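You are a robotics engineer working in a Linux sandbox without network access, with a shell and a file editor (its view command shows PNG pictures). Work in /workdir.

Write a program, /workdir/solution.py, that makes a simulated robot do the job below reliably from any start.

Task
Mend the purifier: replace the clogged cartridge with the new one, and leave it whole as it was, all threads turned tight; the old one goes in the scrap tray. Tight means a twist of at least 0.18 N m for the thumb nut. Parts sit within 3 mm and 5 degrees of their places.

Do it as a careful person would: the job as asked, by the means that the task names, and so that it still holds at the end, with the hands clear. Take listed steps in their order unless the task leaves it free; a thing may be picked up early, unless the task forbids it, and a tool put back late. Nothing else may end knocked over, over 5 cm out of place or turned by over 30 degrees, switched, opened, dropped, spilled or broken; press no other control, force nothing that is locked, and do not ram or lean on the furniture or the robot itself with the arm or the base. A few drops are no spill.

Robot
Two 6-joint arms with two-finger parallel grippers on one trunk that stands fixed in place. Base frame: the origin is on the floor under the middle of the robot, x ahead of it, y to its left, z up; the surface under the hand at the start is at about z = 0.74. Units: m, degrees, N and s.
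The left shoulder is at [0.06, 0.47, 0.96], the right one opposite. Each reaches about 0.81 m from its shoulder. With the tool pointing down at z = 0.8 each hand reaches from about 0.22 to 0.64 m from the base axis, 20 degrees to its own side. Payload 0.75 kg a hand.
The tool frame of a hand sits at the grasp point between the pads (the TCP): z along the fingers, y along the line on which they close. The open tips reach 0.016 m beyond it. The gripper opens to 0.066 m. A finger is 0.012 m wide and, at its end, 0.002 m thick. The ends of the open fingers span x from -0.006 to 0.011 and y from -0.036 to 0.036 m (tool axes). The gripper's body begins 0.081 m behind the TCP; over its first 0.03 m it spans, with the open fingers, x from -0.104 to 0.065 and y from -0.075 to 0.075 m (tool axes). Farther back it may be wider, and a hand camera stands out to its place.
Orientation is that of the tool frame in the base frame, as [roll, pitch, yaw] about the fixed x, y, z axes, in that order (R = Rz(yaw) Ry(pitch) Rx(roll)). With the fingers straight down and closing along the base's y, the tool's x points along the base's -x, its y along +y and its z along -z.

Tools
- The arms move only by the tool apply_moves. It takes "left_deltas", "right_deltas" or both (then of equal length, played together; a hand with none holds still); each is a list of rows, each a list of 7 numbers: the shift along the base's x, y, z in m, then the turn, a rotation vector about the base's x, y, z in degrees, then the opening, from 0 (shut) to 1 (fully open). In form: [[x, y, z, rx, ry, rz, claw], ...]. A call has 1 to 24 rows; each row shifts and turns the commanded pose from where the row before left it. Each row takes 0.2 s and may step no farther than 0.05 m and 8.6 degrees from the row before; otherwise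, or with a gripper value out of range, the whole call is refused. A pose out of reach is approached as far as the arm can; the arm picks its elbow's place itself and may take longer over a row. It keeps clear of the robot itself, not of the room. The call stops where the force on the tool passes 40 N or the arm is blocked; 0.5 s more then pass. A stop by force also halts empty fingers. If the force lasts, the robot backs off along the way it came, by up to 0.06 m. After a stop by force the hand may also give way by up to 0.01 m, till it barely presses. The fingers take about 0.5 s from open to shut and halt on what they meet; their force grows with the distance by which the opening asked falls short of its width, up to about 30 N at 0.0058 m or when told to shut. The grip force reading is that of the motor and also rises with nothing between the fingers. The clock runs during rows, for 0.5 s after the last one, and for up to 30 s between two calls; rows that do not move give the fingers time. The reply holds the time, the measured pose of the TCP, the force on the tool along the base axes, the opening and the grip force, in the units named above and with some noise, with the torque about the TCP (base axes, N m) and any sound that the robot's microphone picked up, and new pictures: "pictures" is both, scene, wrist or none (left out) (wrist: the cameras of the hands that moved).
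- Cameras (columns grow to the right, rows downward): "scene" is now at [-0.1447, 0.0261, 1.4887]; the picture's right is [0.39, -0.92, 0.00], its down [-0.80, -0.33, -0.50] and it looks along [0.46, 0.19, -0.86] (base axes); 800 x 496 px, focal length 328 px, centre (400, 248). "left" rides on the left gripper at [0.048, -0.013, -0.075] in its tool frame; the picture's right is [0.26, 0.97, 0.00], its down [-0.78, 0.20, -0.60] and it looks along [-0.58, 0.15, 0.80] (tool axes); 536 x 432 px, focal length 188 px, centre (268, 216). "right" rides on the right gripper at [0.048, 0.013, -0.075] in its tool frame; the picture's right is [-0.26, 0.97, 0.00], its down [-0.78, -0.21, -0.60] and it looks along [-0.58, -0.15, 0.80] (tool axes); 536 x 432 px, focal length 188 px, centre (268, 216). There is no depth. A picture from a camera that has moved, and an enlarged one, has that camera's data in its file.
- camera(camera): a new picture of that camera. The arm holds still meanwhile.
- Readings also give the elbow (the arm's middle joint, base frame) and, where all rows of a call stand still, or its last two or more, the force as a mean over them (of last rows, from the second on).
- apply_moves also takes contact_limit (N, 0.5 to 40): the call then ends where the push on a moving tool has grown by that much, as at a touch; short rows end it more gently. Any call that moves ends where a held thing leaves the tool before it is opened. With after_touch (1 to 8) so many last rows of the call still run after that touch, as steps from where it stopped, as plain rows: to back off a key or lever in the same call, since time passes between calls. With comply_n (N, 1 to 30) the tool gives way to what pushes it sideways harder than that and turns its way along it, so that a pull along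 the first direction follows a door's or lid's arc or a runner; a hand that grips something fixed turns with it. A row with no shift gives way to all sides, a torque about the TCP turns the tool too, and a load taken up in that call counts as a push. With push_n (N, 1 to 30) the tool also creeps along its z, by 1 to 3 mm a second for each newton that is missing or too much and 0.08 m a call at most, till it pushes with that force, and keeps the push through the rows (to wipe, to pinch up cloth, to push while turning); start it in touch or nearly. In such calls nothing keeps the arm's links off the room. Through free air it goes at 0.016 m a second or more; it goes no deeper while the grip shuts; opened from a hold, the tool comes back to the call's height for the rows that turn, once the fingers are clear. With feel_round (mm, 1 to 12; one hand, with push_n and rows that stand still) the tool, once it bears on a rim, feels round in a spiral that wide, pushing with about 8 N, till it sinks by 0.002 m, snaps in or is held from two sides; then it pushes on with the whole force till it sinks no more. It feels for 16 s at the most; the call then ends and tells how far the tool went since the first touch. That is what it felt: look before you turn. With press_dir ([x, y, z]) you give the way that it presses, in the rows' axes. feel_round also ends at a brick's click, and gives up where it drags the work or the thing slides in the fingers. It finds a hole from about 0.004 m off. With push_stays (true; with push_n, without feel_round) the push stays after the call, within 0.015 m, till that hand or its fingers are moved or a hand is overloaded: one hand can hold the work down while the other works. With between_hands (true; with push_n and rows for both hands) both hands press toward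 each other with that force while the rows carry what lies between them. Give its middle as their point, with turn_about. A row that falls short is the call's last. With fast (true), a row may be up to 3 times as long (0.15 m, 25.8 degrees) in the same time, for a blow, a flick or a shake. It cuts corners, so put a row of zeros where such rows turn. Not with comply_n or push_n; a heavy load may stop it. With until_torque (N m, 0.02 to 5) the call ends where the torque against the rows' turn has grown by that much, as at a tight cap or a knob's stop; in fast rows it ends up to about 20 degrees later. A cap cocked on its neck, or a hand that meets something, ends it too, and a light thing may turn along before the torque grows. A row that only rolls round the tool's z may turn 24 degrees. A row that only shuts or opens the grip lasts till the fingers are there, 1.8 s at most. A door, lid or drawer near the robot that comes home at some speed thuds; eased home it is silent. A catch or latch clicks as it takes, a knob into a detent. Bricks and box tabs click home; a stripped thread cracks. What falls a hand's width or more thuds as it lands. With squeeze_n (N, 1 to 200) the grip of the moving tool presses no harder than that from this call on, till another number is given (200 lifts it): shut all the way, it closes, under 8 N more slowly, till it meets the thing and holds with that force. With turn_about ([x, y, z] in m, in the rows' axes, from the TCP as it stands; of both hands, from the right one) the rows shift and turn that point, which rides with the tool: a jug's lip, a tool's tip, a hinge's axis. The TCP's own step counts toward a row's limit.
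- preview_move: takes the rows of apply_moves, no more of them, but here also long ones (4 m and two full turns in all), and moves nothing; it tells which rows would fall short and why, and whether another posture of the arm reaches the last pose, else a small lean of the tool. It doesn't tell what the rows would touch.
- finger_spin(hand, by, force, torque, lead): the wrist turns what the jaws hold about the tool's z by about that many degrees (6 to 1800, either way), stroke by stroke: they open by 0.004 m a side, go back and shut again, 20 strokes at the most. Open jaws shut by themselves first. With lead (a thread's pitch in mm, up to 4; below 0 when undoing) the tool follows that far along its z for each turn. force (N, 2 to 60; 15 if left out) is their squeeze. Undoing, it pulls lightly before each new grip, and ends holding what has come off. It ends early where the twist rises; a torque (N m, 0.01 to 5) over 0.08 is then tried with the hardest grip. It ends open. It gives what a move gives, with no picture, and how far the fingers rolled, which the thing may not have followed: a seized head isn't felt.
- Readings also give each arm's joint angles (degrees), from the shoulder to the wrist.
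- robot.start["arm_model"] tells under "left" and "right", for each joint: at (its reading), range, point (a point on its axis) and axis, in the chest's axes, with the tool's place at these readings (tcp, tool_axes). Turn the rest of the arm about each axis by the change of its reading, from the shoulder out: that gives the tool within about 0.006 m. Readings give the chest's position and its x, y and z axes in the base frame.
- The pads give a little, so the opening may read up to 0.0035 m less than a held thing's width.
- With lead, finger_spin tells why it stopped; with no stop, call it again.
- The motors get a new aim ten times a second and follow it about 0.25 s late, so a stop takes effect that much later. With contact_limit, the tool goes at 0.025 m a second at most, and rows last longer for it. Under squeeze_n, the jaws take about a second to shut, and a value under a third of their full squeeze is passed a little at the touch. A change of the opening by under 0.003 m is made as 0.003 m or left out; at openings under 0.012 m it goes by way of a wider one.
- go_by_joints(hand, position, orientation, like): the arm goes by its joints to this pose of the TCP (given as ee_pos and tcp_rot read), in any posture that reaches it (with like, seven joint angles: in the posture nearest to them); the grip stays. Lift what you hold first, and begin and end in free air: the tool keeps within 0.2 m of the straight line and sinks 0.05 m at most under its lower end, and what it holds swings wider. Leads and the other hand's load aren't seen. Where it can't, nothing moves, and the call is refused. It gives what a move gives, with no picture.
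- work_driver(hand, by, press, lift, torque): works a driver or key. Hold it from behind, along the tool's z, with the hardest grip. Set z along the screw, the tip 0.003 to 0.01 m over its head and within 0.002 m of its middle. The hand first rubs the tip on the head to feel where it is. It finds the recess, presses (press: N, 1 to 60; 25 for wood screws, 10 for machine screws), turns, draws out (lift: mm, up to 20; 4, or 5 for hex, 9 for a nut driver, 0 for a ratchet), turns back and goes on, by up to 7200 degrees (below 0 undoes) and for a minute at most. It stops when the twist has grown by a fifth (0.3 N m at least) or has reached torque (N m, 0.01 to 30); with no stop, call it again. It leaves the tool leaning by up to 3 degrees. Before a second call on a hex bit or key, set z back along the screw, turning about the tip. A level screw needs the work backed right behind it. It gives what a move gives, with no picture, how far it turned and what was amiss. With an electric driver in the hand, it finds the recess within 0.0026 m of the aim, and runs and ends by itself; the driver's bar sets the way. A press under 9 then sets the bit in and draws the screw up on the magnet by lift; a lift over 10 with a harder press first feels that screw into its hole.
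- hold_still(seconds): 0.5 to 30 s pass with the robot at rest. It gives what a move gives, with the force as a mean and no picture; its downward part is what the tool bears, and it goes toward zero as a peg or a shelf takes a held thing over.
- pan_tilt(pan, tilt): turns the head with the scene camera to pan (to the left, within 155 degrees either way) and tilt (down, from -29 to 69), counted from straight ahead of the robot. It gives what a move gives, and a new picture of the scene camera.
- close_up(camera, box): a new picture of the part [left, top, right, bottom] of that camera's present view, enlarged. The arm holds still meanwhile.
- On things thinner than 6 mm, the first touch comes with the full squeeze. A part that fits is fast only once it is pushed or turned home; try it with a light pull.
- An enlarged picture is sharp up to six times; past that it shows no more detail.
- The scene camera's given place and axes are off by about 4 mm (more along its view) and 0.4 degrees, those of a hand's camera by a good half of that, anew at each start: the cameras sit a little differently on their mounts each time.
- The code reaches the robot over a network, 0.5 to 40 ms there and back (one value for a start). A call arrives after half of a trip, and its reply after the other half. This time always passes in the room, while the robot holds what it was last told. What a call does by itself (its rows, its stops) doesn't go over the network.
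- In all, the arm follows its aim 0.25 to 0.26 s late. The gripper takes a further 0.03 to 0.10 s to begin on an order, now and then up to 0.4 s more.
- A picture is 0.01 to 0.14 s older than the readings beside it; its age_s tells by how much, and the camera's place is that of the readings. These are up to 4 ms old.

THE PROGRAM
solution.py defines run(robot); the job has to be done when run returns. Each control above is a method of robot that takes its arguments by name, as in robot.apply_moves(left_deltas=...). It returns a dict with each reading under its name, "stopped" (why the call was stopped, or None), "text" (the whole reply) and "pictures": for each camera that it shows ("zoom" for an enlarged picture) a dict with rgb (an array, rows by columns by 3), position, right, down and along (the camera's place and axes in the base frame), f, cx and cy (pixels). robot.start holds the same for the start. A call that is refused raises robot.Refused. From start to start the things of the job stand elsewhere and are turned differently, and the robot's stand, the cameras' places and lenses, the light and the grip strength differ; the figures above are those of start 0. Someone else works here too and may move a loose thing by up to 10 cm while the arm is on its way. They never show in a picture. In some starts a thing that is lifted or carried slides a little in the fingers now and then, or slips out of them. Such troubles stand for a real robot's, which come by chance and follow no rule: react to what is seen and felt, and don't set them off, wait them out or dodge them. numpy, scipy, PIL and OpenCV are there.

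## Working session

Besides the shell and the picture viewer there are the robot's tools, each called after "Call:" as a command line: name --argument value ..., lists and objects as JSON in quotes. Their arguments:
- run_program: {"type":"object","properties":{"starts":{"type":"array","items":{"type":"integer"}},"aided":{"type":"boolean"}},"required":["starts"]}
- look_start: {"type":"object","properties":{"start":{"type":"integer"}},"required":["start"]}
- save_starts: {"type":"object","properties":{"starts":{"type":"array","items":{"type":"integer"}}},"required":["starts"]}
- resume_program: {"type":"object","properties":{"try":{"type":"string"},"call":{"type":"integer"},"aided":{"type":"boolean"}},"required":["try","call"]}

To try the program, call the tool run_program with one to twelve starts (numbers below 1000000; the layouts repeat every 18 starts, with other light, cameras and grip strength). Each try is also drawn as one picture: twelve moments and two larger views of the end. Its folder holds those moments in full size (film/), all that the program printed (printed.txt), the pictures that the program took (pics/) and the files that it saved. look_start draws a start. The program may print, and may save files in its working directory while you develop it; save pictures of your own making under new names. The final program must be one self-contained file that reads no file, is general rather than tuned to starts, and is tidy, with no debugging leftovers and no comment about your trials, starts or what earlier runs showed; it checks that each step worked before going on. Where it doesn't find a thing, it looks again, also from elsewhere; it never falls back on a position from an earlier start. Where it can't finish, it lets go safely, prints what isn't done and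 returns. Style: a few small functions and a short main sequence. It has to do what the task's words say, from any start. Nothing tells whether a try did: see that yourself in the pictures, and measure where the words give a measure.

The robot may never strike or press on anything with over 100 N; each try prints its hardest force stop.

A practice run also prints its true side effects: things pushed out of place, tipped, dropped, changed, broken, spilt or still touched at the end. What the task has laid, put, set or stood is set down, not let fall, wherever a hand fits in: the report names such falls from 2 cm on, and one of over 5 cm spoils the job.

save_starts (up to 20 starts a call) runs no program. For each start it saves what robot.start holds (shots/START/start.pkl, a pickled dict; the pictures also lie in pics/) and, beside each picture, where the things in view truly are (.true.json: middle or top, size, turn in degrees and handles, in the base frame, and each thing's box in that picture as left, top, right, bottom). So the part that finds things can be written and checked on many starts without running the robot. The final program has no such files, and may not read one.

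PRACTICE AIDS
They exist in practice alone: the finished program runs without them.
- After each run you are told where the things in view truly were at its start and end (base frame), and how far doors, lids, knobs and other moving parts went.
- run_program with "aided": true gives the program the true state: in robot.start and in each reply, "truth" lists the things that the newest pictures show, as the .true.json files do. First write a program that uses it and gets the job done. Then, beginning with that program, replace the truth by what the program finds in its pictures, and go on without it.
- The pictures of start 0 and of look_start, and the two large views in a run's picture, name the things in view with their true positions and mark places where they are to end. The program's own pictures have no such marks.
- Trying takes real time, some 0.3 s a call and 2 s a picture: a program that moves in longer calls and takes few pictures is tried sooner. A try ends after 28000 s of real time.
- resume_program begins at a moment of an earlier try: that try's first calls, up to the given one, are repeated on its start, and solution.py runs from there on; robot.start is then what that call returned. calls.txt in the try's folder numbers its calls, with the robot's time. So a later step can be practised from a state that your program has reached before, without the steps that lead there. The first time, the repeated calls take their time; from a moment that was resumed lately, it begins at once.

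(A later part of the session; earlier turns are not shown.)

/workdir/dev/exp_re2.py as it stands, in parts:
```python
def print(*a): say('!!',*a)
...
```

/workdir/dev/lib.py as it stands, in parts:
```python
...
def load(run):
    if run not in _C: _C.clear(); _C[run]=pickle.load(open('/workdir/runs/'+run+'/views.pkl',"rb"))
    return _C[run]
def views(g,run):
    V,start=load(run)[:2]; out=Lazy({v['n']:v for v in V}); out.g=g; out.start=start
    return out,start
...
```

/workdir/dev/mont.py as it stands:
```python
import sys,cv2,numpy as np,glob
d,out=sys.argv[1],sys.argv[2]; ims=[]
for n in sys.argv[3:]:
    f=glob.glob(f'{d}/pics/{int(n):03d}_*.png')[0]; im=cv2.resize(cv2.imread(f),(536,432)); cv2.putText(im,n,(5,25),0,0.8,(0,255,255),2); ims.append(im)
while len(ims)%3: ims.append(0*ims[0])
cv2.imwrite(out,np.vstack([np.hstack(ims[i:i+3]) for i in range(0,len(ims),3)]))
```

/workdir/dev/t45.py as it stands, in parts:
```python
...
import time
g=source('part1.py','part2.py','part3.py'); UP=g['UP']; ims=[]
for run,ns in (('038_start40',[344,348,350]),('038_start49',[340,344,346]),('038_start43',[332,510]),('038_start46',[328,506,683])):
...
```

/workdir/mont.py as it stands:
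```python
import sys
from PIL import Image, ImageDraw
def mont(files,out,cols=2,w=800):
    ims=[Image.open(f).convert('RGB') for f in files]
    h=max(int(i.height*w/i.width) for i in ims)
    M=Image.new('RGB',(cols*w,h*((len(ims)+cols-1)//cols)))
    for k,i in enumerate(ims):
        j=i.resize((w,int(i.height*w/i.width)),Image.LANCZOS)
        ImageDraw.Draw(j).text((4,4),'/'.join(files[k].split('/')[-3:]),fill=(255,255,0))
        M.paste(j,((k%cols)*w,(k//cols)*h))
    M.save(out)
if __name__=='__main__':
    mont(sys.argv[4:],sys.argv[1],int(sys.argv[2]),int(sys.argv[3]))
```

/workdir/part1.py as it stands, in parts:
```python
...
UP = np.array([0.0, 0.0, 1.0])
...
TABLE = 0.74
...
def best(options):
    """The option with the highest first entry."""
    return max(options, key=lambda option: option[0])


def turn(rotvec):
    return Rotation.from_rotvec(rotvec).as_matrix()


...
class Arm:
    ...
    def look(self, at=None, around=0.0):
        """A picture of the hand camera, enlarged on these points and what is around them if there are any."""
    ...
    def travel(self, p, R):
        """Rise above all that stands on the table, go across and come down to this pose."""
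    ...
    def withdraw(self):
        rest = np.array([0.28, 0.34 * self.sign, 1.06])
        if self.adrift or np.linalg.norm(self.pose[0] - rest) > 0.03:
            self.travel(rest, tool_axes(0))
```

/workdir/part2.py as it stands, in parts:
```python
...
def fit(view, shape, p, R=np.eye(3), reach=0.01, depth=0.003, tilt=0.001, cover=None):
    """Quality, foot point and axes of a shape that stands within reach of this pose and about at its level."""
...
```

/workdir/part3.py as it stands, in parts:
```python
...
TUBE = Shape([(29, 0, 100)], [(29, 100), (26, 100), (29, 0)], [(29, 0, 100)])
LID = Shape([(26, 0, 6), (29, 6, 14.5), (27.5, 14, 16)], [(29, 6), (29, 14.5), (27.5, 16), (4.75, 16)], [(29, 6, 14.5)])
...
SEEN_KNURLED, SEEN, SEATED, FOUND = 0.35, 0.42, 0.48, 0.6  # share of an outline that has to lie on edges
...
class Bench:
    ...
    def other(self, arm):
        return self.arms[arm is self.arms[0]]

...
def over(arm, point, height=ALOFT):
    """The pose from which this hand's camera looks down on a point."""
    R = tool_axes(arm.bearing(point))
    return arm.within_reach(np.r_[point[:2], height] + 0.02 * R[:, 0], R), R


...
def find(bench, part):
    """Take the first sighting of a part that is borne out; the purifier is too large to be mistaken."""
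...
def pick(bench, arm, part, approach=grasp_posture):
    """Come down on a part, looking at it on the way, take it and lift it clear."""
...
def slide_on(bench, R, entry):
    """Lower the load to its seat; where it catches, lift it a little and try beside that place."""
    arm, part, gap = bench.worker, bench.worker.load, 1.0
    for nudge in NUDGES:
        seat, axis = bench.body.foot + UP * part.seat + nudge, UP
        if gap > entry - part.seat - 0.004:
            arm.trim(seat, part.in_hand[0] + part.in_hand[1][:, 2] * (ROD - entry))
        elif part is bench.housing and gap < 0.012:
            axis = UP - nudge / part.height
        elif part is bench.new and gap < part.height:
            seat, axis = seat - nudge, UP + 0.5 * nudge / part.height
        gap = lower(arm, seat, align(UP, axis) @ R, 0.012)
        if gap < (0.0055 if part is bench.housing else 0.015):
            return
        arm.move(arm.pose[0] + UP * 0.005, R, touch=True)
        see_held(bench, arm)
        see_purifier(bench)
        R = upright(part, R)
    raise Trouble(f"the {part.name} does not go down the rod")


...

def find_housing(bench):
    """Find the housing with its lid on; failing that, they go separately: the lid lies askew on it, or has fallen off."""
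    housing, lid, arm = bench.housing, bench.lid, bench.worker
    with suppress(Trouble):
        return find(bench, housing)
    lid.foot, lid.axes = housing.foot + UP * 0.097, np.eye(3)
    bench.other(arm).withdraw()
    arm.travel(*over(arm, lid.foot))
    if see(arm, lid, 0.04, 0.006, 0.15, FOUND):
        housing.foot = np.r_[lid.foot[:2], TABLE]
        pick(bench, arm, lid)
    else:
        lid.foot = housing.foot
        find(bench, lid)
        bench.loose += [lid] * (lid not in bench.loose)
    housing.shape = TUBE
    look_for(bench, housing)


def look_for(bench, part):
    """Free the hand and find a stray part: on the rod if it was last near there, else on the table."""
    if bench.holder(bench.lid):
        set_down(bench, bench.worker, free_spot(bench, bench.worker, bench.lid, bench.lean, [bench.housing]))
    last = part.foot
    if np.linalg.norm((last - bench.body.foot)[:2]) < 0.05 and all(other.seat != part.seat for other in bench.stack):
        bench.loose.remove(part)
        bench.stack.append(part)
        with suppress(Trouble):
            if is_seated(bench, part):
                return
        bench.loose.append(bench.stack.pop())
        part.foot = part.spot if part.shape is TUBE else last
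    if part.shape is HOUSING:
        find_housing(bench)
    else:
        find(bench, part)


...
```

View /workdir/dev/o.png

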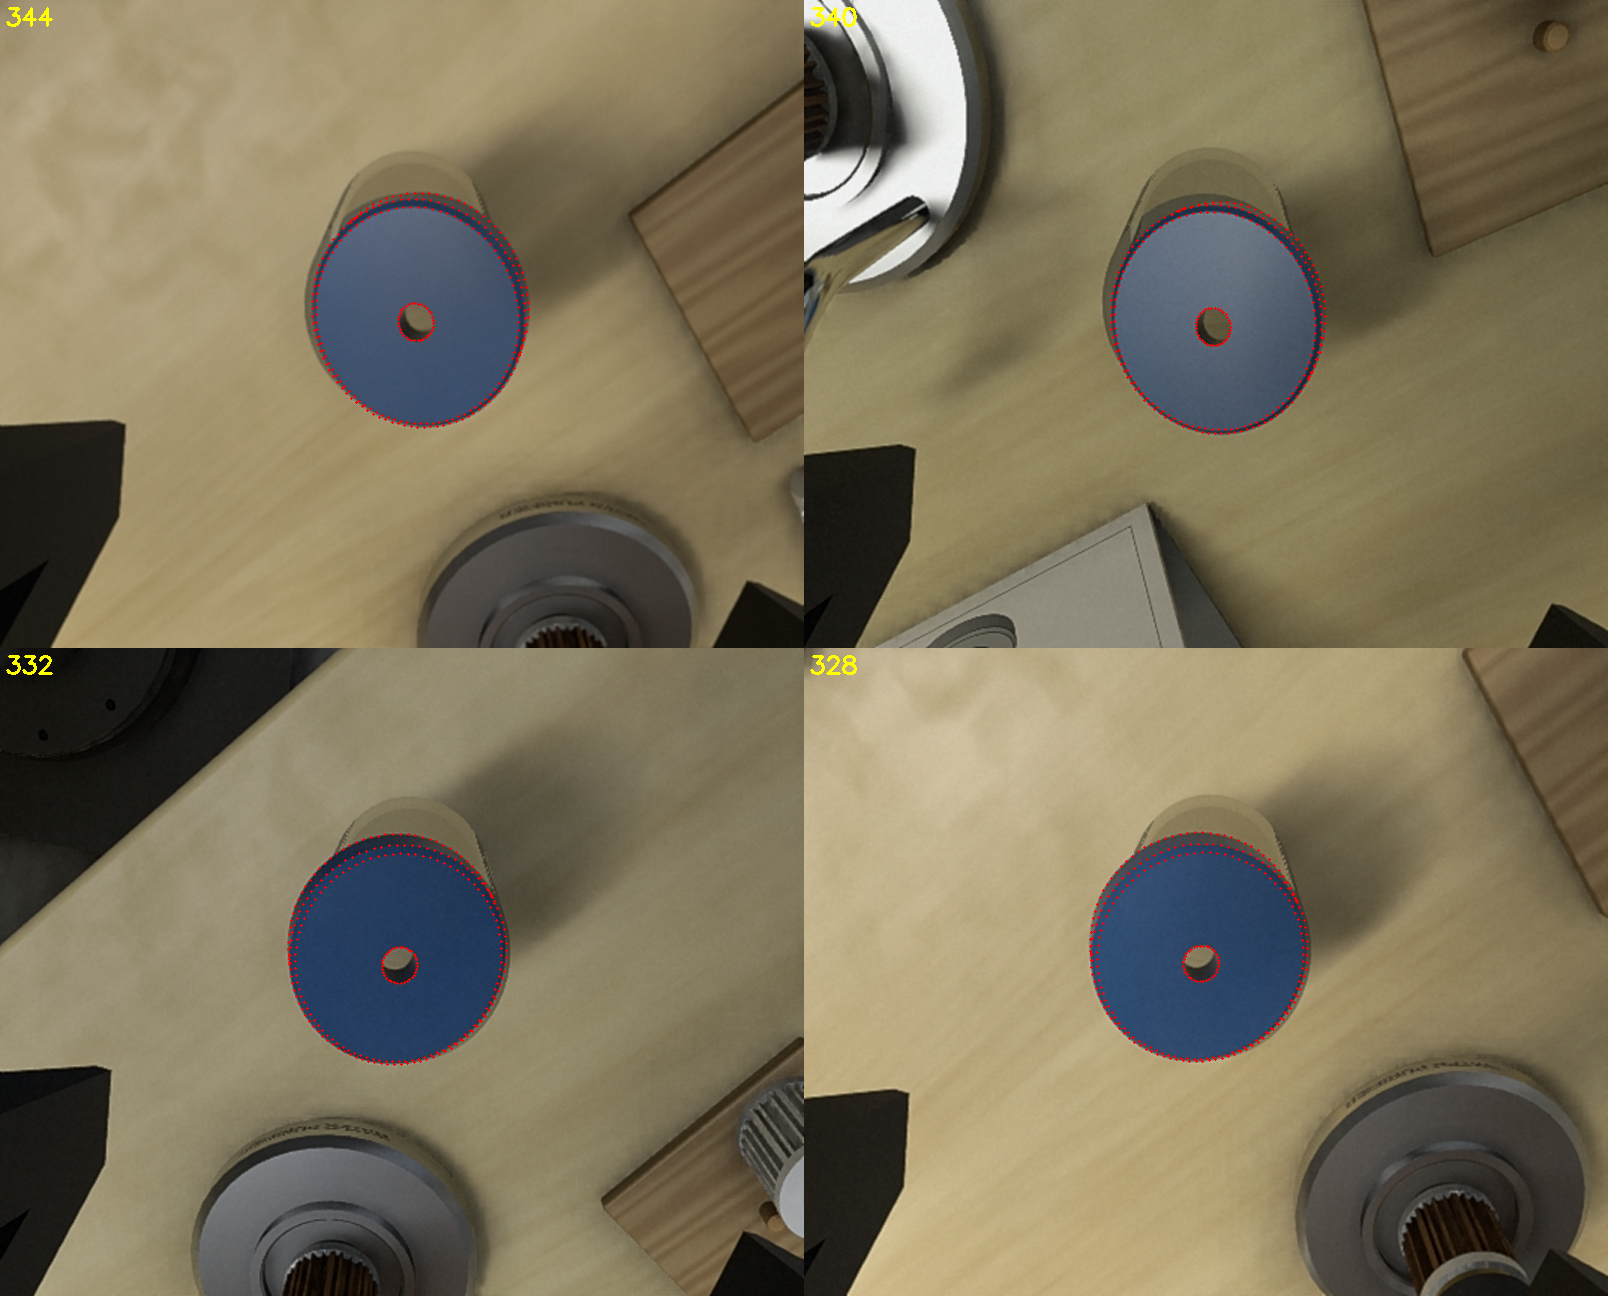

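```bash
cd /workdir && python - <<'E'
p3=open('part3.py').read()
i=p3.index('def find_housing(bench):'); j=p3.index('def look_for(bench, part):')
new='''def see_lid_on_top(bench, arm):
    """Whether the lid shows on the standing housing, where it may lie tilted any way."""
    lid, perch = bench.lid, bench.housing.foot * [1, 1, 0] + UP * (TABLE + 0.098)
    bench.other(arm).withdraw()
    arm.travel(*over(arm, perch))
    view = arm.look(perch, lid.radius + 0.04)
    tilts = [(0, 0, 0)] + [(0.22 * np.cos(a), 0.22 * np.sin(a), 0) for a in np.radians(range(0, 360, 45))]
    quality, lid.foot, lid.axes = best(fit(view, LID, perch, axes, 0.04, 0.004, 0.05) for axes in turn(tilts))
    return quality > FOUND


def find_housing(bench):
    """Find the housing with its lid on; if the lid lies askew or has fallen off, they go separately from now on."""
    housing, lid = bench.housing, bench.lid
    with suppress(Trouble):
        return find(bench, housing)
    if see_lid_on_top(bench, bench.worker):
        housing.foot = np.r_[lid.foot[:2], TABLE]
        pick(bench, bench.worker, lid)
    else:
        lid.foot, lid.axes = housing.foot, np.eye(3)
        find(bench, lid)
        if lid not in bench.loose:
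            bench.loose.append(lid)
    housing.shape = TUBE
    look_for(bench, housing)


'''
p3=p3[:i]+new+p3[j:]
open('part3.py','w').write(p3)
E
cat part1.py part2.py part3.py > solution.py; python dev/undefined.py; cat part1.py part2.py part3.py harness.py dev/exp_askew.py > solution.py; python -c "import solution"; rm -f out.txt
```

```text
unused set() lines 1599 long []
```

Call:
run_program --starts '[43,46]' --aided true

```text
start 43: the program ran to its end; ended at 534 s after 488 calls; force stops 0; side effects: none; picture: runs/039_start43/film.png
truly, at the start (base frame, m): purifier base middle [0.398, 0.077, 0.811], turned -118.0 degrees; centring ring middle [0.401, 0.084, 0.766], turned -118.0 degrees; centring ring middle [0.401, 0.084, 0.834], turned -118.0 degrees; carbon block middle [0.401, 0.084, 0.849], turned -118.0 degrees; clear housing middle [0.401, 0.084, 0.812], turned -118.0 degrees; housing lid middle [0.401, 0.084, 0.864], turned -118.0 degrees; new cartridge middle [0.453, 0.271, 0.78], turned 61.0 degrees; thumb nut middle [0.401, 0.084, 0.879], turned -118.0 degrees; clogged cartridge middle [0.401, 0.084, 0.8], turned -118.0 degrees; filter scrap top [0.459, -0.314, 0.744], turned -91.0 degrees; parts board middle [0.485, 0.251, 0.752], turned -79.0 degrees; scrap tray middle [0.459, -0.314, 0.755], turned -91.0 degrees; leaflet middle [0.646, -0.208, 0.873], turned -92.0 degrees
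truly, at the end (base frame, m): purifier base middle [0.398, 0.077, 0.811], turned -118.0 degrees; centring ring middle [0.401, 0.083, 0.766], turned -118.0 degrees; centring ring middle [0.401, 0.083, 0.834], turned -118.0 degrees; carbon block middle [0.401, 0.083, 0.849], turned -118.0 degrees; clear housing middle [0.401, 0.083, 0.812], turned -118.0 degrees; housing lid middle [0.402, 0.083, 0.864], turned -77.0 degrees; new cartridge middle [0.453, 0.271, 0.78], turned 61.0 degrees; thumb nut middle [0.405, 0.332, 0.747], turned 129.0 degrees; clogged cartridge middle [0.401, 0.083, 0.8], turned -118.0 degrees; filter scrap top [0.459, -0.314, 0.744], turned -91.0 degrees; scrap tray middle [0.459, -0.314, 0.755], turned -91.0 degrees; parts board middle [0.485, 0.251, 0.752], turned -79.0 degrees
Mishap: test: lid put askew
Mishap: the lid is not where it was

start 46: the program ran to its end; ended at 520 s after 461 calls; force stops 0; side effects: none; picture: runs/039_start46/film.png
truly, at the start (base frame, m): purifier base middle [0.474, 0.122, 0.811], turned -113.0 degrees; centring ring middle [0.477, 0.129, 0.766], turned -113.0 degrees; centring ring middle [0.477, 0.129, 0.834], turned -113.0 degrees; carbon block middle [0.477, 0.129, 0.849], turned -113.0 degrees; clear housing middle [0.477, 0.129, 0.812], turned -113.0 degrees; housing lid middle [0.477, 0.129, 0.864], turned -113.0 degrees; new cartridge middle [0.386, 0.312, 0.78], turned -8.0 degrees; thumb nut middle [0.477, 0.129, 0.879], turned -113.0 degrees; clogged cartridge middle [0.477, 0.129, 0.8], turned -113.0 degrees; filter scrap top [0.328, -0.251, 0.744], turned -75.0 degrees; parts board middle [0.364, 0.284, 0.752], turned -89.0 degrees; leaflet middle [0.56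, -0.196, 0.873], turned -93.0 degrees; scrap tray middle [0.328, -0.251, 0.755], turned -75.0 degrees
truly, at the end (base frame, m): purifier base middle [0.474, 0.122, 0.811], turned -113.0 degrees; centring ring middle [0.477, 0.128, 0.766], turned -113.0 degrees; centring ring middle [0.477, 0.128, 0.834], turned -113.0 degrees; carbon block middle [0.477, 0.128, 0.849], turned -113.0 degrees; clear housing middle [0.477, 0.129, 0.812], turned -113.0 degrees; housing lid middle [0.477, 0.129, 0.866], turned 145.0 degrees; new cartridge middle [0.386, 0.313, 0.78], turned -8.0 degrees; thumb nut middle [0.321, 0.379, 0.747], turned 160.0 degrees; clogged cartridge middle [0.477, 0.128, 0.8], turned -113.0 degrees; filter scrap top [0.328, -0.251, 0.744], turned -75.0 degrees; scrap tray middle [0.328, -0.251, 0.755], turned -75.0 degrees; parts board middle [0.364, 0.284, 0.752], turned -89.0 degrees; leaflet middle [0.56, -0.196, 0.873], turned -93.0 degrees
Mishap: test: lid put askew
Mishap: the lid slipped out of the fingers
Mishap: the lid is not where it was
```

```bash
cd /workdir; for n in 46 43; do echo "=== $n"; awk '/SPOILT/{f=1} f' runs/039_start$n/out.txt | awk '/> pick  left lid/{g=1} g' | grep -v "close_up\|camera" | cut -c1-190 | awk '/^   #/ && c++>26 {next} /fit@/ && $0 !~ /q=0\.[5-9]/ {next} {print}' | head -120; done
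```

```text
=== 46
> pick  left lid
   #325 t=369.7 l p=[309.1, 147.2, 310.3] F=[-2.0, 3.2, -1.8] Mz=0.02 j4=80.0 j7=1.9 w=0.066 {'squeeze_n': 200}    
   #326 t=370.5 l p=[309.3, 147.3, 310.7] F=[1.3, -1.7, 1.2] Mz=0.02 j4=79.9 j7=1.9 w=0.066 {'position': [0.30823376903818334, 0.1461561280710291, 1.05849818214528], 'like': [52.4, 9.5, 0.0,
   #327 t=372.2 l p=[321.2, 129.6, 221.5] F=[0.2, -0.4, 1.1] Mz=0.03 j4=88.6 j7=0.9 w=0.066     
      fit@328 q=0.69 moved=[-0.0, -0.1, 0.1] at=[313.6, 129.6, 97.8] axis=[250.5, 23.1, 967.8]
   #329 t=373.9 l p=[318.0, 126.4, 153.8] F=[0.9, -0.5, 1.9] Mz=0.0 j4=95.4 j7=1.5 w=0.066     
      fit@330 q=0.77 moved=[-0.3, 0.0, 0.5] at=[313.3, 129.6, 98.4] axis=[253.5, 23.7, 967.0]
   #331 t=375.4 l p=[317.5, 127.1, 137.1] F=[-0.1, 0.0, 1.8] Mz=-0.03 j4=96.9 j7=1.5 w=0.066     
   #332 t=376.7 l p=[317.9, 126.7, 124.5] F=[0.6, 0.0, 0.7] Mz=-0.01 j4=97.7 j7=1.5 w=0.066     
   #333 t=377.7 l p=[317.7, 127.0, 121.2] F=[-0.2, -0.9, 1.6] Mz=-0.02 j4=98.0 j7=1.5 w=0.066     
   #334 t=378.6 l p=[318.4, 127.4, 120.6] F=[-0.2, 0.5, 1.9] Mz=-0.03 j4=98.0 j7=1.3 w=0.066     
> take  left lid
   #335 t=380.1 l p=[317.8, 127.3, 120.3] F=[0.3, 0.8, 3.9] Mz=-0.03 j4=98.0 j7=1.2 w=0.0564 {'squeeze_n': 200}    
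< take ([4.6, -2.8, 21.9], [-132.1, 215.9, -967.4])
   #336 t=381.6 l p=[317.6, 128.0, 148.1] F=[0.7, -1.4, -3.1] Mz=0.0 j4=95.9 j7=1.2 w=0.0564     
> look_for  housing
> free_spot  left lid  
< free_spot (array([0.48, 0.36, 0.74]), np.float64(0.0))
> set_down  left 
   #337 t=384.8 l p=[316.7, 129.2, 184.7] F=[0.7, -0.2, -3.0] Mz=0.03 j4=93.0 j7=1.2 w=0.0564     cpu=1.6
   #338 t=385.5 l p=[316.6, 129.3, 184.9] F=[0.3, -0.1, 0.0] Mz=0.03 j4=93.0 j7=1.2 w=0.0564 {'position': [0.31746446530122113, 0.1261300430897388, 0.9330999221986761], 'like': [52.9, 17.5, 
   #339 t=387.1 l p=[400.3, 244.0, 185.6] F=[1.2, -1.3, 1.4] Mz=-0.02 j4=97.9 j7=1.1 w=0.0  stopped in row 5 (left hand): the held thing left the tool; the commanded pose is now the measured
!! Mishap: the lid slipped out of the fingers
> back_off  left
   #340 t=388.1 l p=[400.6, 243.7, 185.6] F=[-0.1, 0.3, 0.8] Mz=-0.02 j4=97.9 j7=0.8 w=0.0     
   #341 t=389.2 l p=[400.7, 244.2, 185.6] F=[1.0, -0.5, 0.6] Mz=0.0 j4=97.9 j7=0.9 w=0.0655 {'squeeze_n': 200}    
   #342 t=391.4 l p=[400.9, 243.9, 234.2] F=[1.6, -0.6, -3.1] Mz=0.01 j4=91.7 j7=0.9 w=0.0655     
> back_off  right
> look_for  housing
> find  housing
   #343 t=392.1 l p=[401.3, 243.7, 234.4] F=[2.1, -2.3, -0.2] Mz=0.01 j4=91.7 j7=0.9 w=0.0655 {'position': [0.40182393999133315, 0.24182126444006416, 0.9823632796163992], 'like': [33.6, 11.6
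   #344 t=394.3 l p=[303.4, 145.7, 310.2] F=[-2.2, 3.9, -1.5] Mz=0.03 j4=80.7 j7=1.4 w=0.0655     
      fit@346 q=0.74 moved=[6.8, 0.9, -7.2] at=[320.5, 130.7, -1.2] axis=[-0.7, -0.1, 1000.0]
> confirm left housing
   #349 t=395.6 l p=[308.6, 146.0, 310.4] F=[-2.5, 2.9, -2.2] Mz=-0.01 j4=79.6 j7=1.7 w=0.0655     
      fit@350 q=0.75 moved=[-0.0, 0.3, -1.1] at=[320.5, 131.0, -1.1] axis=[-0.4, -0.4, 1000.0]
< confirm (True, 'housing', 'left', [320.5, 131.0, 738.9], np.False_, False, [np.float64(0.74), np.float64(0.75)])
< find (array([0.3205, 0.131 , 0.7389]), array([-0.0004, -0.0004,  1.    ]), False, [])
> pick  left housing
   #351 t=396.4 l p=[309.1, 146.2, 310.5] F=[-3.1, 4.0, -2.6] Mz=0.02 j4=79.6 j7=1.7 w=0.0655 {'squeeze_n': 200}    
   #352 t=397.2 l p=[309.1, 146.2, 310.5] F=[0.1, -1.5, 0.3] Mz=-0.01 j4=79.6 j7=1.7 w=0.0655 {'position': [0.30822787825011044, 0.14516366042542897, 1.0587057079330546], 'like': [52.5, 9.8,
   #353 t=399.2 l p=[322.1, 129.0, 191.9] F=[0.3, -0.3, 2.0] Mz=-0.01 j4=91.4 j7=1.7 w=0.0655     
      fit@354 q=0.73 moved=[-0.3, -0.5, 0.5] at=[320.2, 130.5, -0.6] axis=[-0.7, -0.9, 1000.0]
   #355 t=400.9 l p=[321.7, 128.7, 127.2] F=[0.7, 0.0, 0.9] Mz=0.01 j4=97.2 j7=1.7 w=0.0655     
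      fit@356 q=0.59 moved=[0.1, -0.2, 0.3] at=[320.3, 130.3, -0.4] axis=[-1.3, -0.3, 1000.0]
   #357 t=402.3 l p=[322.1, 127.1, 110.0] F=[0.0, -0.3, 2.2] Mz=-0.01 j4=98.3 j7=1.6 w=0.0655     
   #358 t=403.7 l p=[322.0, 127.0, 97.8] F=[-0.6, 0.2, 1.2] Mz=-0.03 j4=98.8 j7=1.5 w=0.0655     
   #359 t=404.6 l p=[322.9, 128.0, 93.2] F=[0.7, 0.2, 1.2] Mz=-0.01 j4=98.9 j7=1.8 w=0.0655     
   #360 t=405.6 l p=[321.9, 128.7, 92.6] F=[0.0, 1.3, 0.8] Mz=-0.01 j4=98.9 j7=1.8 w=0.0655     
> take  left housing
< take ([3.8, -0.0, 94.4], [4.4, 0.3, -1000.0])
> thread  housing
> over_rod   
< see_held ('housing', [3.4, 0.0, 94.2], [7.2, -0.3, -1000.0], 'q', [np.float64(0.63), np.float64(0.64)])
      fit@369 q=0.89 moved=[0.6, 1.1, -0.4] at=[477.3, 130.4, 0.5] axis=[-0.3, -0.5, 1000.0]
      fit@371 q=0.87 moved=[0.0, 0.1, -0.5] at=[477.3, 130.4, 0.0] axis=[-0.2, -0.3, 1000.0]
      fit@373 q=0.83 moved=[0.0, -0.4, 0.4] at=[477.3, 130.0, 0.5] axis=[-0.5, -0.8, 1000.0]
< over_rod ([0.8, -0.7, 55.1], [('purifier base', [0.474, 0.122, 0.811], -113.0, 0), ('new cartridge', [0.386, 0.312, 0.78], -8.0, 0), ('thumb nut', [0.321, 0.379, 0.747], 160.0, 0)])
> lower left   
< lower (-0.2, [477.2, 129.9, 22.5], [3.4, 0.0, 94.2])
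> is_seated  housing
      fit@394 q=0.82 moved=[0.0, 0.1, 0.0] at=[477.3, 130.0, 0.5] axis=[-0.2, -0.3, 1000.0]
      fit@395 q=0.56 moved=[-0.2, 1.4, -1.1] at=[477.0, 131.4, 21.4] axis=[2.2, 0.3, 1000.0]
> pick  left lid
!! Mishap: the lid is not where it was
> back_off  left
> back_off  right
> look_for  lid
> find  lid
      fit@408 q=0.76 moved=[0.9, 2.3, -4.9] at=[370.9, 207.3, 1.1] axis=[0.0, -0.7, 1000.0]
> confirm left lid
      fit@414 q=0.77 moved=[-0.1, 0.2, -0.0] at=[370.9, 207.5, 1.1] axis=[-0.1, -1.1, 1000.0]
< confirm (True, 'lid', 'left', [370.9, 207.5, 741.1], np.False_, False, [np.float64(0.76), np.float64(0.77)])
< find (array([0.3709, 0.2075, 0.7411]), array([-0.0001, -0.0011,  1.    ]), False, [])
> pick  left lid
      fit@419 q=0.70 moved=[0.2, -0.8, 0.1] at=[371.0, 206.7, 1.2] axis=[-0.4, -2.8, 1000.0]
> take  left lid
< take ([3.3, 0.0, 22.5], [-3.7, -1.5, -1000.0])
> thread  lid
> over_rod   
< see_held ('lid', [4.2, -0.4, 21.2], [-58.4, 43.6, -997.3], 'q', [np.float64(0.75), np.float64(0.75)])
      fit@432 q=0.84 moved=[-0.1, 0.3, -0.1] at=[477.2, 130.2, 0.4] axis=[-0.4, -0.7, 1000.0]
      fit@434 q=0.85 moved=[0.4, -0.3, 0.1] at=[477.5, 129.8, 0.5] axis=[-0.1, -0.6, 1000.0]
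      fit@436 q=0.85 moved=[-0.2, 0.4, 0.1] at=[477.3, 130.1, 0.5] axis=[-0.1, -0.6, 1000.0]
< over_rod ([0.6, 0.4, 149.5], [('purifier base', [0.474, 0.122, 0.811], -113.0, 0), ('new cartridge', [0.386, 0.313, 0.78], -8.0, 0), ('thumb nut', [0.321, 0.379, 0.747], 160.0, 0)])
> lower left   
< lower (5.5, [477.3, 130.0, 116.5], [4.2, -0.4, 21.2])
> is_seated  lid
      fit@457 q=0.85 moved=[-0.1, 0.1, -0.1] at=[477.2, 130.1, 0.5] axis=[-0.3, -0.6, 1000.0]
      fit@458 q=0.54 moved=[-0.3, 1.1, 3.9] at=[476.9, 131.2, 120.4] axis=[-1.3, 1.6, 1000.0]
> back_off  left
> back_off  right
=== 43
> pick  left lid
   #338 t=374.0 l p=[285.4, 208.0, 309.2] F=[-2.2, 2.1, -2.9] Mz=0.02 j4=95.0 j7=-1.6 w=0.066 {'squeeze_n': 200}    
   #339 t=374.7 l p=[285.2, 207.8, 309.2] F=[-0.5, -0.1, -0.3] Mz=-0.01 j4=95.0 j7=-1.6 w=0.066 {'position': [0.28713170949113553, 0.21254177887602962, 1.0567263792215205], 'like': [50.2, -2
   #340 t=376.4 l p=[299.0, 190.1, 222.7] F=[1.0, -0.2, 2.1] Mz=0.06 j4=103.5 j7=-1.8 w=0.066     
      fit@341 q=0.70 moved=[0.3, -0.2, 0.0] at=[294.1, 191.7, 98.0] axis=[191.5, 35.4, 980.9]
   #342 t=378.1 l p=[299.0, 189.1, 154.1] F=[0.4, -1.4, 3.1] Mz=-0.01 j4=110.5 j7=-1.9 w=0.066     
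      fit@343 q=0.71 moved=[-0.1, -0.3, -0.3] at=[294.1, 191.5, 97.8] axis=[193.4, 36.9, 980.4]
   #344 t=379.5 l p=[298.8, 189.1, 136.0] F=[0.9, -1.8, 2.3] Mz=-0.01 j4=112.0 j7=-1.9 w=0.066     
   #345 t=380.6 l p=[298.7, 189.1, 124.3] F=[0.4, -0.9, 1.7] Mz=0.02 j4=112.9 j7=-1.9 w=0.066     
   #346 t=381.5 l p=[298.2, 189.7, 120.7] F=[0.9, -1.1, 2.0] Mz=0.05 j4=113.2 j7=-1.7 w=0.066     
> take  left lid
   #347 t=382.9 l p=[297.8, 189.5, 120.2] F=[0.8, -2.5, 3.7] Mz=0.0 j4=113.3 j7=-1.6 w=0.0561 {'squeeze_n': 200}    
< take ([3.9, -2.2, 22.5], [-98.3, 169.0, -980.7])
   #348 t=384.4 l p=[296.5, 190.8, 149.2] F=[-0.3, -0.3, -3.0] Mz=0.01 j4=111.3 j7=-1.7 w=0.0561     
> look_for  housing
> free_spot  left lid  
< free_spot (array([0.33, 0.31, 0.74]), np.float64(0.0))
> set_down  left 
   #349 t=390.6 l p=[294.8, 192.1, 187.0] F=[0.0, -0.5, -3.9] Mz=0.0 j4=108.1 j7=-1.3 w=0.0561     cpu=4.7
   #350 t=391.3 l p=[295.0, 191.8, 187.2] F=[1.3, -1.9, -1.1] Mz=0.02 j4=108.1 j7=-1.3 w=0.0561 {'position': [0.2974368143546964, 0.1938103865969644, 0.9345541596370249], 'like': [50.7, 6.6,
   #351 t=396.0 l p=[331.4, 313.6, 191.1] F=[4.0, -2.8, 0.6] Mz=-0.04 j4=119.7 j7=87.6 w=0.0561     
   #352 t=398.0 l p=[329.7, 315.0, 61.5] F=[-0.5, -0.6, 1.6] Mz=0.05 j4=128.6 j7=88.1 w=0.0561     
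< see_held ('lid', [3.8, -1.8, 22.0], [-95.5, 186.3, -977.8], 'q', [np.float64(0.78), np.float64(0.78)])
   #354 t=400.2 l p=[329.3, 315.6, 187.6] F=[-0.4, -0.2, -3.0] Mz=0.0 j4=119.9 j7=87.7 w=0.0561     
   #355 t=400.9 l p=[329.4, 315.4, 187.8] F=[0.7, -0.5, -3.2] Mz=-0.01 j4=119.9 j7=87.7 w=0.0561 {'position': [0.331633522886743, 0.31861325768441007, 0.9342947336882725], 'like': [30.7, -2.
   #356 t=404.4 l p=[332.5, 310.5, 190.3] F=[2.3, -2.3, -0.1] Mz=0.05 j4=122.9 j7=15.4 w=0.0561     
   #357 t=406.3 l p=[332.5, 310.5, 62.2] F=[1.0, -0.5, 1.4] Mz=0.03 j4=132.0 j7=16.5 w=0.0561     
< see_held ('lid', [3.8, -1.8, 22.0], [-98.0, 190.3, -976.8], 'q', [np.float64(0.85), np.float64(0.85)])
   #359 t=408.8 l p=[331.4, 307.4, 32.0] F=[-2.5, 2.4, 0.9] Mz=-0.01 j4=129.6 j7=40.8 w=0.0561     
> lower left   
   #360 t=409.7 l p=[332.1, 306.3, 29.9] F=[1.1, -0.6, 2.2] Mz=-0.01 j4=129.6 j7=41.6 w=0.0561     
   #361 t=410.6 l p=[331.4, 306.9, 26.4] F=[0.1, -1.2, 1.6] Mz=-0.04 j4=129.7 j7=41.6 w=0.0561     
   #362 t=411.5 l p=[330.1, 307.8, 24.1] F=[-0.1, 0.3, 1.3] Mz=0.04 j4=129.7 j7=41.8 w=0.0561     
   #363 t=412.4 l p=[330.0, 307.9, 22.7] F=[-2.7, 0.4, 8.1] Mz=0.02 j4=129.7 j7=41.9 w=0.0561     
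< lower (0.5, [330.0, 310.0, 0.0], [3.8, -1.8, 22.0])
   #364 t=413.3 l p=[330.1, 307.9, 22.7] F=[-0.3, 0.3, 7.3] Mz=0.0 j4=129.7 j7=41.9 w=0.0561     
   #365 t=414.2 l p=[331.4, 310.7, 24.0] F=[-1.3, 3.1, 11.1] Mz=-0.12 j4=129.7 j7=41.4 w=0.0654 {'squeeze_n': 200}    
   #366 t=416.4 l p=[330.5, 310.5, 69.8] F=[-0.1, 0.2, -4.2] Mz=-0.06 j4=129.3 j7=35.7 w=0.066     
      fit@367 q=0.74 moved=[0.5, 0.5, -0.9] at=[329.5, 311.3, -0.3] axis=[0.5, 0.2, 1000.0]
> find  housing
   #368 t=418.4 l p=[330.4, 310.9, 183.7] F=[0.1, 0.1, -3.1] Mz=-0.07 j4=121.5 j7=26.5 w=0.066     
   #369 t=419.1 l p=[330.6, 310.8, 183.8] F=[1.7, -1.3, -0.7] Mz=0.05 j4=121.4 j7=26.5 w=0.066 {'position': [0.3343777274456565, 0.31236828353469337, 0.9323176424752216], 'like': [39.2, -2.7
      fit@372 q=0.73 moved=[5.6, 0.5, -7.4] at=[299.5, 192.5, -1.4] axis=[-0.7, -0.1, 1000.0]
> confirm left housing
      fit@376 q=0.73 moved=[-0.2, -0.2, -1.4] at=[299.3, 192.3, -1.4] axis=[-0.3, 0.6, 1000.0]
< confirm (True, 'housing', 'left', [299.3, 192.3, 738.6], np.False_, False, [np.float64(0.73), np.float64(0.73)])
< find (array([0.2993, 0.1923, 0.7386]), array([-0.0003,  0.0006,  1.    ]), False, [])
< find_housing (True, [299.3, 192.3, 738.6], [('clear housing', [0.296, 0.195, 0.79], -104.0, 0), ('housing lid', [0.326, 0.314, 0.748], -71.0, 0)])
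> pick  left housing
      fit@380 q=0.71 moved=[0.0, -0.3, 0.6] at=[299.3, 192.0, -0.8] axis=[0.1, 0.6, 1000.0]
      fit@382 q=0.59 moved=[-0.4, -0.3, 0.2] at=[298.9, 191.7, -0.6] axis=[0.4, 0.1, 1000.0]
> take  left housing
< take ([4.0, -0.1, 93.2], [0.4, 0.8, -1000.0])
> thread  housing
> over_rod   
< see_held ('housing', [3.6, 0.5, 93.1], [0.9, -6.7, -1000.0], 'q', [np.float64(0.63), np.float64(0.63)])
      fit@395 q=0.87 moved=[0.2, 0.9, -0.7] at=[404.0, 81.5, 0.1] axis=[-0.5, -0.3, 1000.0]
      fit@397 q=0.86 moved=[-0.1, -0.2, 0.1] at=[403.9, 81.2, 0.2] axis=[-0.5, -0.2, 1000.0]
      fit@399 q=0.84 moved=[0.4, -0.5, 0.2] at=[404.3, 80.7, 0.4] axis=[-0.8, -0.4, 1000.0]
< over_rod ([1.5, 0.5, 54.1], [('purifier base', [0.398, 0.077, 0.811], -118.0, 0), ('new cartridge', [0.453, 0.271, 0.78], 61.0, 0), ('thumb nut', [0.405, 0.332, 0.747], 129.0, 0)])
> lower left   
< lower (-0.5, [404.2, 80.6, 22.4], [3.6, 0.5, 93.1])
> is_seated  housing
      fit@422 q=0.88 moved=[-0.0, 0.3, -0.2] at=[404.2, 80.9, 0.2] axis=[-0.6, -0.6, 1000.0]
      fit@423 q=0.58 moved=[-0.4, -0.5, -1.2] at=[403.7, 80.4, 21.1] axis=[-1.0, -0.2, 1000.0]
> pick  left lid
      fit@428 q=0.70 moved=[0.1, 0.6, 0.2] at=[329.6, 311.9, -0.1] axis=[0.1, 0.2, 1000.0]
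!! Mishap: the lid is not where it was
> back_off  left
> back_off  right
> look_for  lid
> find  lid
      fit@437 q=0.87 moved=[-5.2, 4.0, -5.7] at=[274.8, 269.0, 0.3] axis=[-0.2, 0.4, 1000.0]
> confirm left lid
      fit@442 q=0.84 moved=[0.2, -0.5, -0.6] at=[275.1, 268.5, -0.4] axis=[-0.6, 0.6, 1000.0]
< confirm (True, 'lid', 'left', [275.1, 268.5, 739.6], np.False_, False, [np.float64(0.87), np.float64(0.84)])
< find (array([0.2751, 0.2685, 0.7396]), array([-0.0006,  0.0006,  1.    ]), False, [])
> pick  left lid
      fit@447 q=0.73 moved=[0.3, -1.0, 0.4] at=[275.3, 267.5, 0.0] axis=[-1.0, 0.7, 1000.0]
      fit@449 q=0.72 moved=[0.1, -0.3, -0.1] at=[275.5, 267.1, -0.0] axis=[-1.0, 0.6, 1000.0]
> take  left lid
< take ([2.6, 0.0, 22.0], [0.6, -2.2, -1000.0])
> thread  lid
> over_rod   
< see_held ('lid', [3.3, 0.2, 22.1], [-3.9, -4.9, -1000.0], 'q', [np.float64(0.79), np.float64(0.79)])
      fit@460 q=0.85 moved=[-0.4, -0.1, 0.1] at=[403.7, 80.8, 0.3] axis=[-0.4, -0.4, 1000.0]
      fit@462 q=0.84 moved=[-0.2, 0.0, 0.2] at=[403.5, 80.8, 0.5] axis=[-0.4, -0.4, 1000.0]
      fit@464 q=0.85 moved=[0.3, -0.2, -0.1] at=[403.7, 80.5, 0.4] axis=[-0.3, -0.2, 1000.0]
< over_rod ([-0.1, 0.1, 146.9], [('purifier base', [0.398, 0.077, 0.811], -118.0, 0), ('new cartridge', [0.453, 0.271, 0.78], 61.0, 0), ('thumb nut', [0.405, 0.332, 0.747], 129.0, 0)])
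> lower left   
< lower (0.8, [403.7, 80.5, 116.4], [3.3, 0.2, 22.1])
> is_seated  lid
      fit@484 q=0.84 moved=[0.1, 0.3, -0.0] at=[403.8, 80.8, 0.4] axis=[-0.4, -0.4, 1000.0]
      fit@485 q=0.69 moved=[0.1, -0.2, 0.4] at=[403.8, 80.6, 116.8] axis=[-0.6, 0.4, 1000.0]
> back_off  left
> back_off  right
```

```bash
cd /workdir && python dev/mont.py runs/039_start46 dev/m46.png 414 419 431 436 457 458; grep -n "lower\|#4[45]" runs/039_start46/out.txt | tail -24 | cut -c1-140; python - <<'E'
import pickle
V=pickle.load(open('runs/039_start46/views.pkl','rb'))[0]
for v in V:
    if v['n'] in (414,419,458): print(v['n'],[t for t in v['truth'] if t['name']=='housing lid'])
E
```

```text
587:> lower left   
601:< lower (-0.2, [477.2, 129.9, 22.5], [3.4, 0.0, 94.2])
678:> lower left   
680:   #440 t=497.3 l p=[479.2, 127.0, 167.6] F=[-0.2, 0.1, 0.0] Mz=0.03 j4=61.1 j7=3.0 w=0.0569     
681:   #441 t=498.2 l p=[479.4, 126.8, 165.2] F=[0.4, -0.2, 1.4] Mz=-0.01 j4=61.3 j7=3.0 w=0.0569     
682:   #442 t=499.2 l p=[479.5, 126.5, 163.7] F=[-1.1, 0.1, 1.5] Mz=0.03 j4=61.4 j7=3.0 w=0.0569     
683:   #443 t=500.1 l p=[479.8, 126.1, 161.5] F=[-0.5, -0.3, 1.3] Mz=0.01 j4=61.4 j7=3.0 w=0.0569     
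684:   #444 t=501.1 l p=[479.9, 126.2, 157.6] F=[1.0, -1.3, 0.3] Mz=-0.02 j4=62.0 j7=3.4 w=0.0569     
685:   #445 t=502.0 l p=[479.6, 126.9, 156.4] F=[-1.0, 0.5, 5.1] Mz=-0.01 j4=62.2 j7=3.4 w=0.0569     
686:   #446 t=503.0 l p=[479.5, 127.1, 154.8] F=[-0.2, -1.0, 2.0] Mz=0.02 j4=62.5 j7=3.4 w=0.0569     
687:   #447 t=503.9 l p=[479.6, 127.0, 152.1] F=[0.4, -0.4, 1.8] Mz=0.02 j4=62.8 j7=3.4 w=0.0569     
688:   #448 t=504.9 l p=[479.5, 127.1, 149.6] F=[0.0, 0.5, 1.5] Mz=0.02 j4=63.1 j7=3.4 w=0.0569     
689:   #449 t=505.8 l p=[479.4, 127.0, 147.1] F=[-0.4, -0.4, 1.1] Mz=0.01 j4=63.3 j7=3.4 w=0.0569     
690:   #450 t=506.8 l p=[479.7, 126.9, 145.4] F=[-0.3, 0.2, 2.1] Mz=0.0 j4=63.5 j7=3.4 w=0.0569     
691:   #451 t=507.8 l p=[479.7, 126.8, 143.6] F=[-0.6, 1.4, 4.0] Mz=0.01 j4=63.7 j7=3.4 w=0.0569     
692:   #452 t=508.7 l p=[479.7, 126.9, 143.4] F=[-0.7, 0.5, 6.6] Mz=0.03 j4=63.7 j7=3.4 w=0.0569     
693:< lower (5.5, [477.3, 130.0, 116.5], [4.2, -0.4, 21.2])
694:   #453 t=509.6 l p=[479.5, 127.2, 142.1] F=[-2.2, 1.7, 0.6] Mz=0.03 j4=63.8 j7=3.5 w=0.0569     
695:   #454 t=510.6 l p=[479.4, 127.1, 142.1] F=[-1.2, 2.0, 0.4] Mz=0.0 j4=63.8 j7=3.5 w=0.066 {'squeeze_n': 200}    
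696:   #455 t=512.3 l p=[478.7, 126.9, 171.0] F=[0.9, 0.2, -1.5] Mz=0.01 j4=60.5 j7=3.2 w=0.066     
698:   #456 t=513.7 l p=[479.0, 127.9, 184.3] F=[-5.6, 3.9, -1.3] Mz=0.01 j4=54.1 j7=1.9 w=0.066     
699:   #457 close_up 
701:   #458 close_up 
704:   #459 t=516.1 l p=[479.3, 127.0, 234.6] F=[-6.2, 5.0, -1.7] Mz=0.02 j4=44.0 j7=1.7 w=0.066     
414 [{'name': 'housing lid', 'centre': [0.37, 0.207, 0.75], 'size': [0.058, 0.058, 0.016], 'yaw': 53.0, 'tilt': 4, 'foot_top_z': [0.739, 0.761]}]
419 [{'name': 'housing lid', 'centre': [0.37, 0.207, 0.75], 'size': [0.058, 0.058, 0.016], 'yaw': 53.0, 'tilt': 4, 'foot_top_z': [0.739, 0.761]}]
458 [{'name': 'housing lid', 'centre': [0.477, 0.129, 0.866], 'size': [0.058, 0.058, 0.016], 'yaw': 145.0, 'tilt': 4, 'foot_top_z': [0.855, 0.877]}]Traceback (most recent call last):
  File "/workdir/dev/mont.py", line 4, in <module>
    f=glob.glob(f'{d}/pics/{int(n):03d}_*.png')[0]; im=cv2.resize(cv2.imread(f),(536,432)); cv2.putText(im,n,(5,25),0,0.8,(0,255,255),2); ims.append(im)
      ~~~~~~~~~~~~~~~~~~~~~~~~~~~~~~~~~~~~~~~~~^^^
IndexError: list index out of range
```

View /workdir/dev/m46.png

```text
The path /workdir/dev/m46.png does not exist. Please provide a valid path.
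```

```bash
cd /workdir && grep -h -A40 "> thread  lid" runs/0[23]*/out.txt | grep -m20 "^< lower" | cut -c1-60; python - <<'E'
p3=open('part3.py').read()
a="        if gap < (0.0055 if part is bench.housing else 0.015):\n"
b="        if gap < {bench.housing: 0.0055, bench.lid: 0.004}.get(part, 0.015):\n"
assert a in p3; open('part3.py','w').write(p3.replace(a,b))
E
cat part1.py part2.py part3.py > solution.py; python dev/undefined.py; python -c "import solution"; for k in 1 2 3; do cp part$k.py dev/part${k}_v15.py; done; cat dev/part1_v14.py dev/part2_v14.py dev/part3_v14.py > dev/solution_final_v14.py; diff dev/solution_final_v14.py solution.py
```

```text
< lower (0.6, [336.8, 32.4, 116.4], [3.7, 0.2, 22.5])
< lower (0.9, [437.9, -129.7, 116.8], [2.6, 0.1, 26.7])
< lower (0.6, [476.6, 129.1, 117.2], [2.7, 0.1, 23.7])
< lower (0.8, [376.7, -25.6, 115.9], [4.0, -0.0, 23.0])
< lower (1.3, [349.7, 79.6, 115.8], [3.2, 0.1, 22.9])
< lower (0.5, [363.8, 72.7, 116.1], [3.2, 0.1, 22.3])
< lower (1.0, [484.6, 84.8, 116.2], [4.9, 0.1, 22.2])
< lower (1.1, [312.0, 6.8, 116.7], [3.4, 0.1, 22.8])
< lower (0.8, [403.7, 80.5, 116.4], [3.3, 0.2, 22.1])
< lower (5.5, [477.3, 130.0, 116.5], [4.2, -0.4, 21.2])
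unused set() lines 1599 long []
560c560,561
< GRID = np.stack(np.meshgrid(np.arange(0.15, 0.7, CELL), np.arange(-0.6, 0.6, CELL), [TABLE], indexing="ij"), -1)[:, :, 0]
---
> GRID = np.stack(np.meshgrid(np.arange(0.15, 0.7, CELL), np.arange(-0.85, 0.85, CELL), [TABLE], indexing="ij"), -1)[:, :, 0]
> WORKSPACE = 0.6  # work is done this far to either side; what strays is looked for beyond that too
573c574,575
<     if not shown.any():
---
>     wood = shown & (np.abs(GRID[..., 1]) < WORKSPACE)
>     if not wood.any():
575c577
<     wood = shown & (tint[1] <= np.percentile(tint[1][shown], 45))
---
>     wood &= tint[1] <= np.percentile(tint[1][wood], 45)
801,802c803,804
<         limits = [0.025, room - part.radius - 0.015, spot[0] - 0.225, 0.25 * (0.60 - spot[0]),
<                   np.linalg.norm(spot - arm.points[1]) - 0.31]
---
>         limits = [0.025, min(room, WORKSPACE - abs(spot[1])) - part.radius - 0.015, spot[0] - 0.225,
>                   0.25 * (0.60 - spot[0]), np.linalg.norm(spot - arm.points[1]) - 0.31]
1310c1312
<         if gap < (0.0055 if part is bench.housing else 0.015):
---
>         if gap < {bench.housing: 0.0055, bench.lid: 0.004}.get(part, 0.015):
1475a1478,1505
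> def see_lid_on_top(bench, arm):
>     """Whether the lid shows on the standing housing, where it may lie tilted any way."""
>     lid, perch = bench.lid, bench.housing.foot * [1, 1, 0] + UP * (TABLE + 0.098)
>     bench.other(arm).withdraw()
>     arm.travel(*over(arm, perch))
>     view = arm.look(perch, lid.radius + 0.04)
>     tilts = [(0, 0, 0)] + [(0.22 * np.cos(a), 0.22 * np.sin(a), 0) for a in np.radians(range(0, 360, 45))]
>     quality, lid.foot, lid.axes = best(fit(view, LID, perch, axes, 0.04, 0.004, 0.05) for axes in turn(tilts))
>     return quality > FOUND
> 
> 
> def find_housing(bench):
>     """Find the housing with its lid on; if the lid lies askew or has fallen off, they go separately from now on."""
>     housing, lid = bench.housing, bench.lid
>     with suppress(Trouble):
>         return find(bench, housing)
>     if see_lid_on_top(bench, bench.worker):
>         housing.foot = np.r_[lid.foot[:2], TABLE]
>         pick(bench, bench.worker, lid)
>     else:
>         lid.foot, lid.axes = housing.foot, np.eye(3)
>         find(bench, lid)
>         if lid not in bench.loose:
>             bench.loose.append(lid)
>     housing.shape = TUBE
>     look_for(bench, housing)
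> 
> 
1489c1519,1522
<     find(bench, part)
---
>     if part.shape is HOUSING:
>         find_housing(bench)
>     else:
>         find(bench, part)
```

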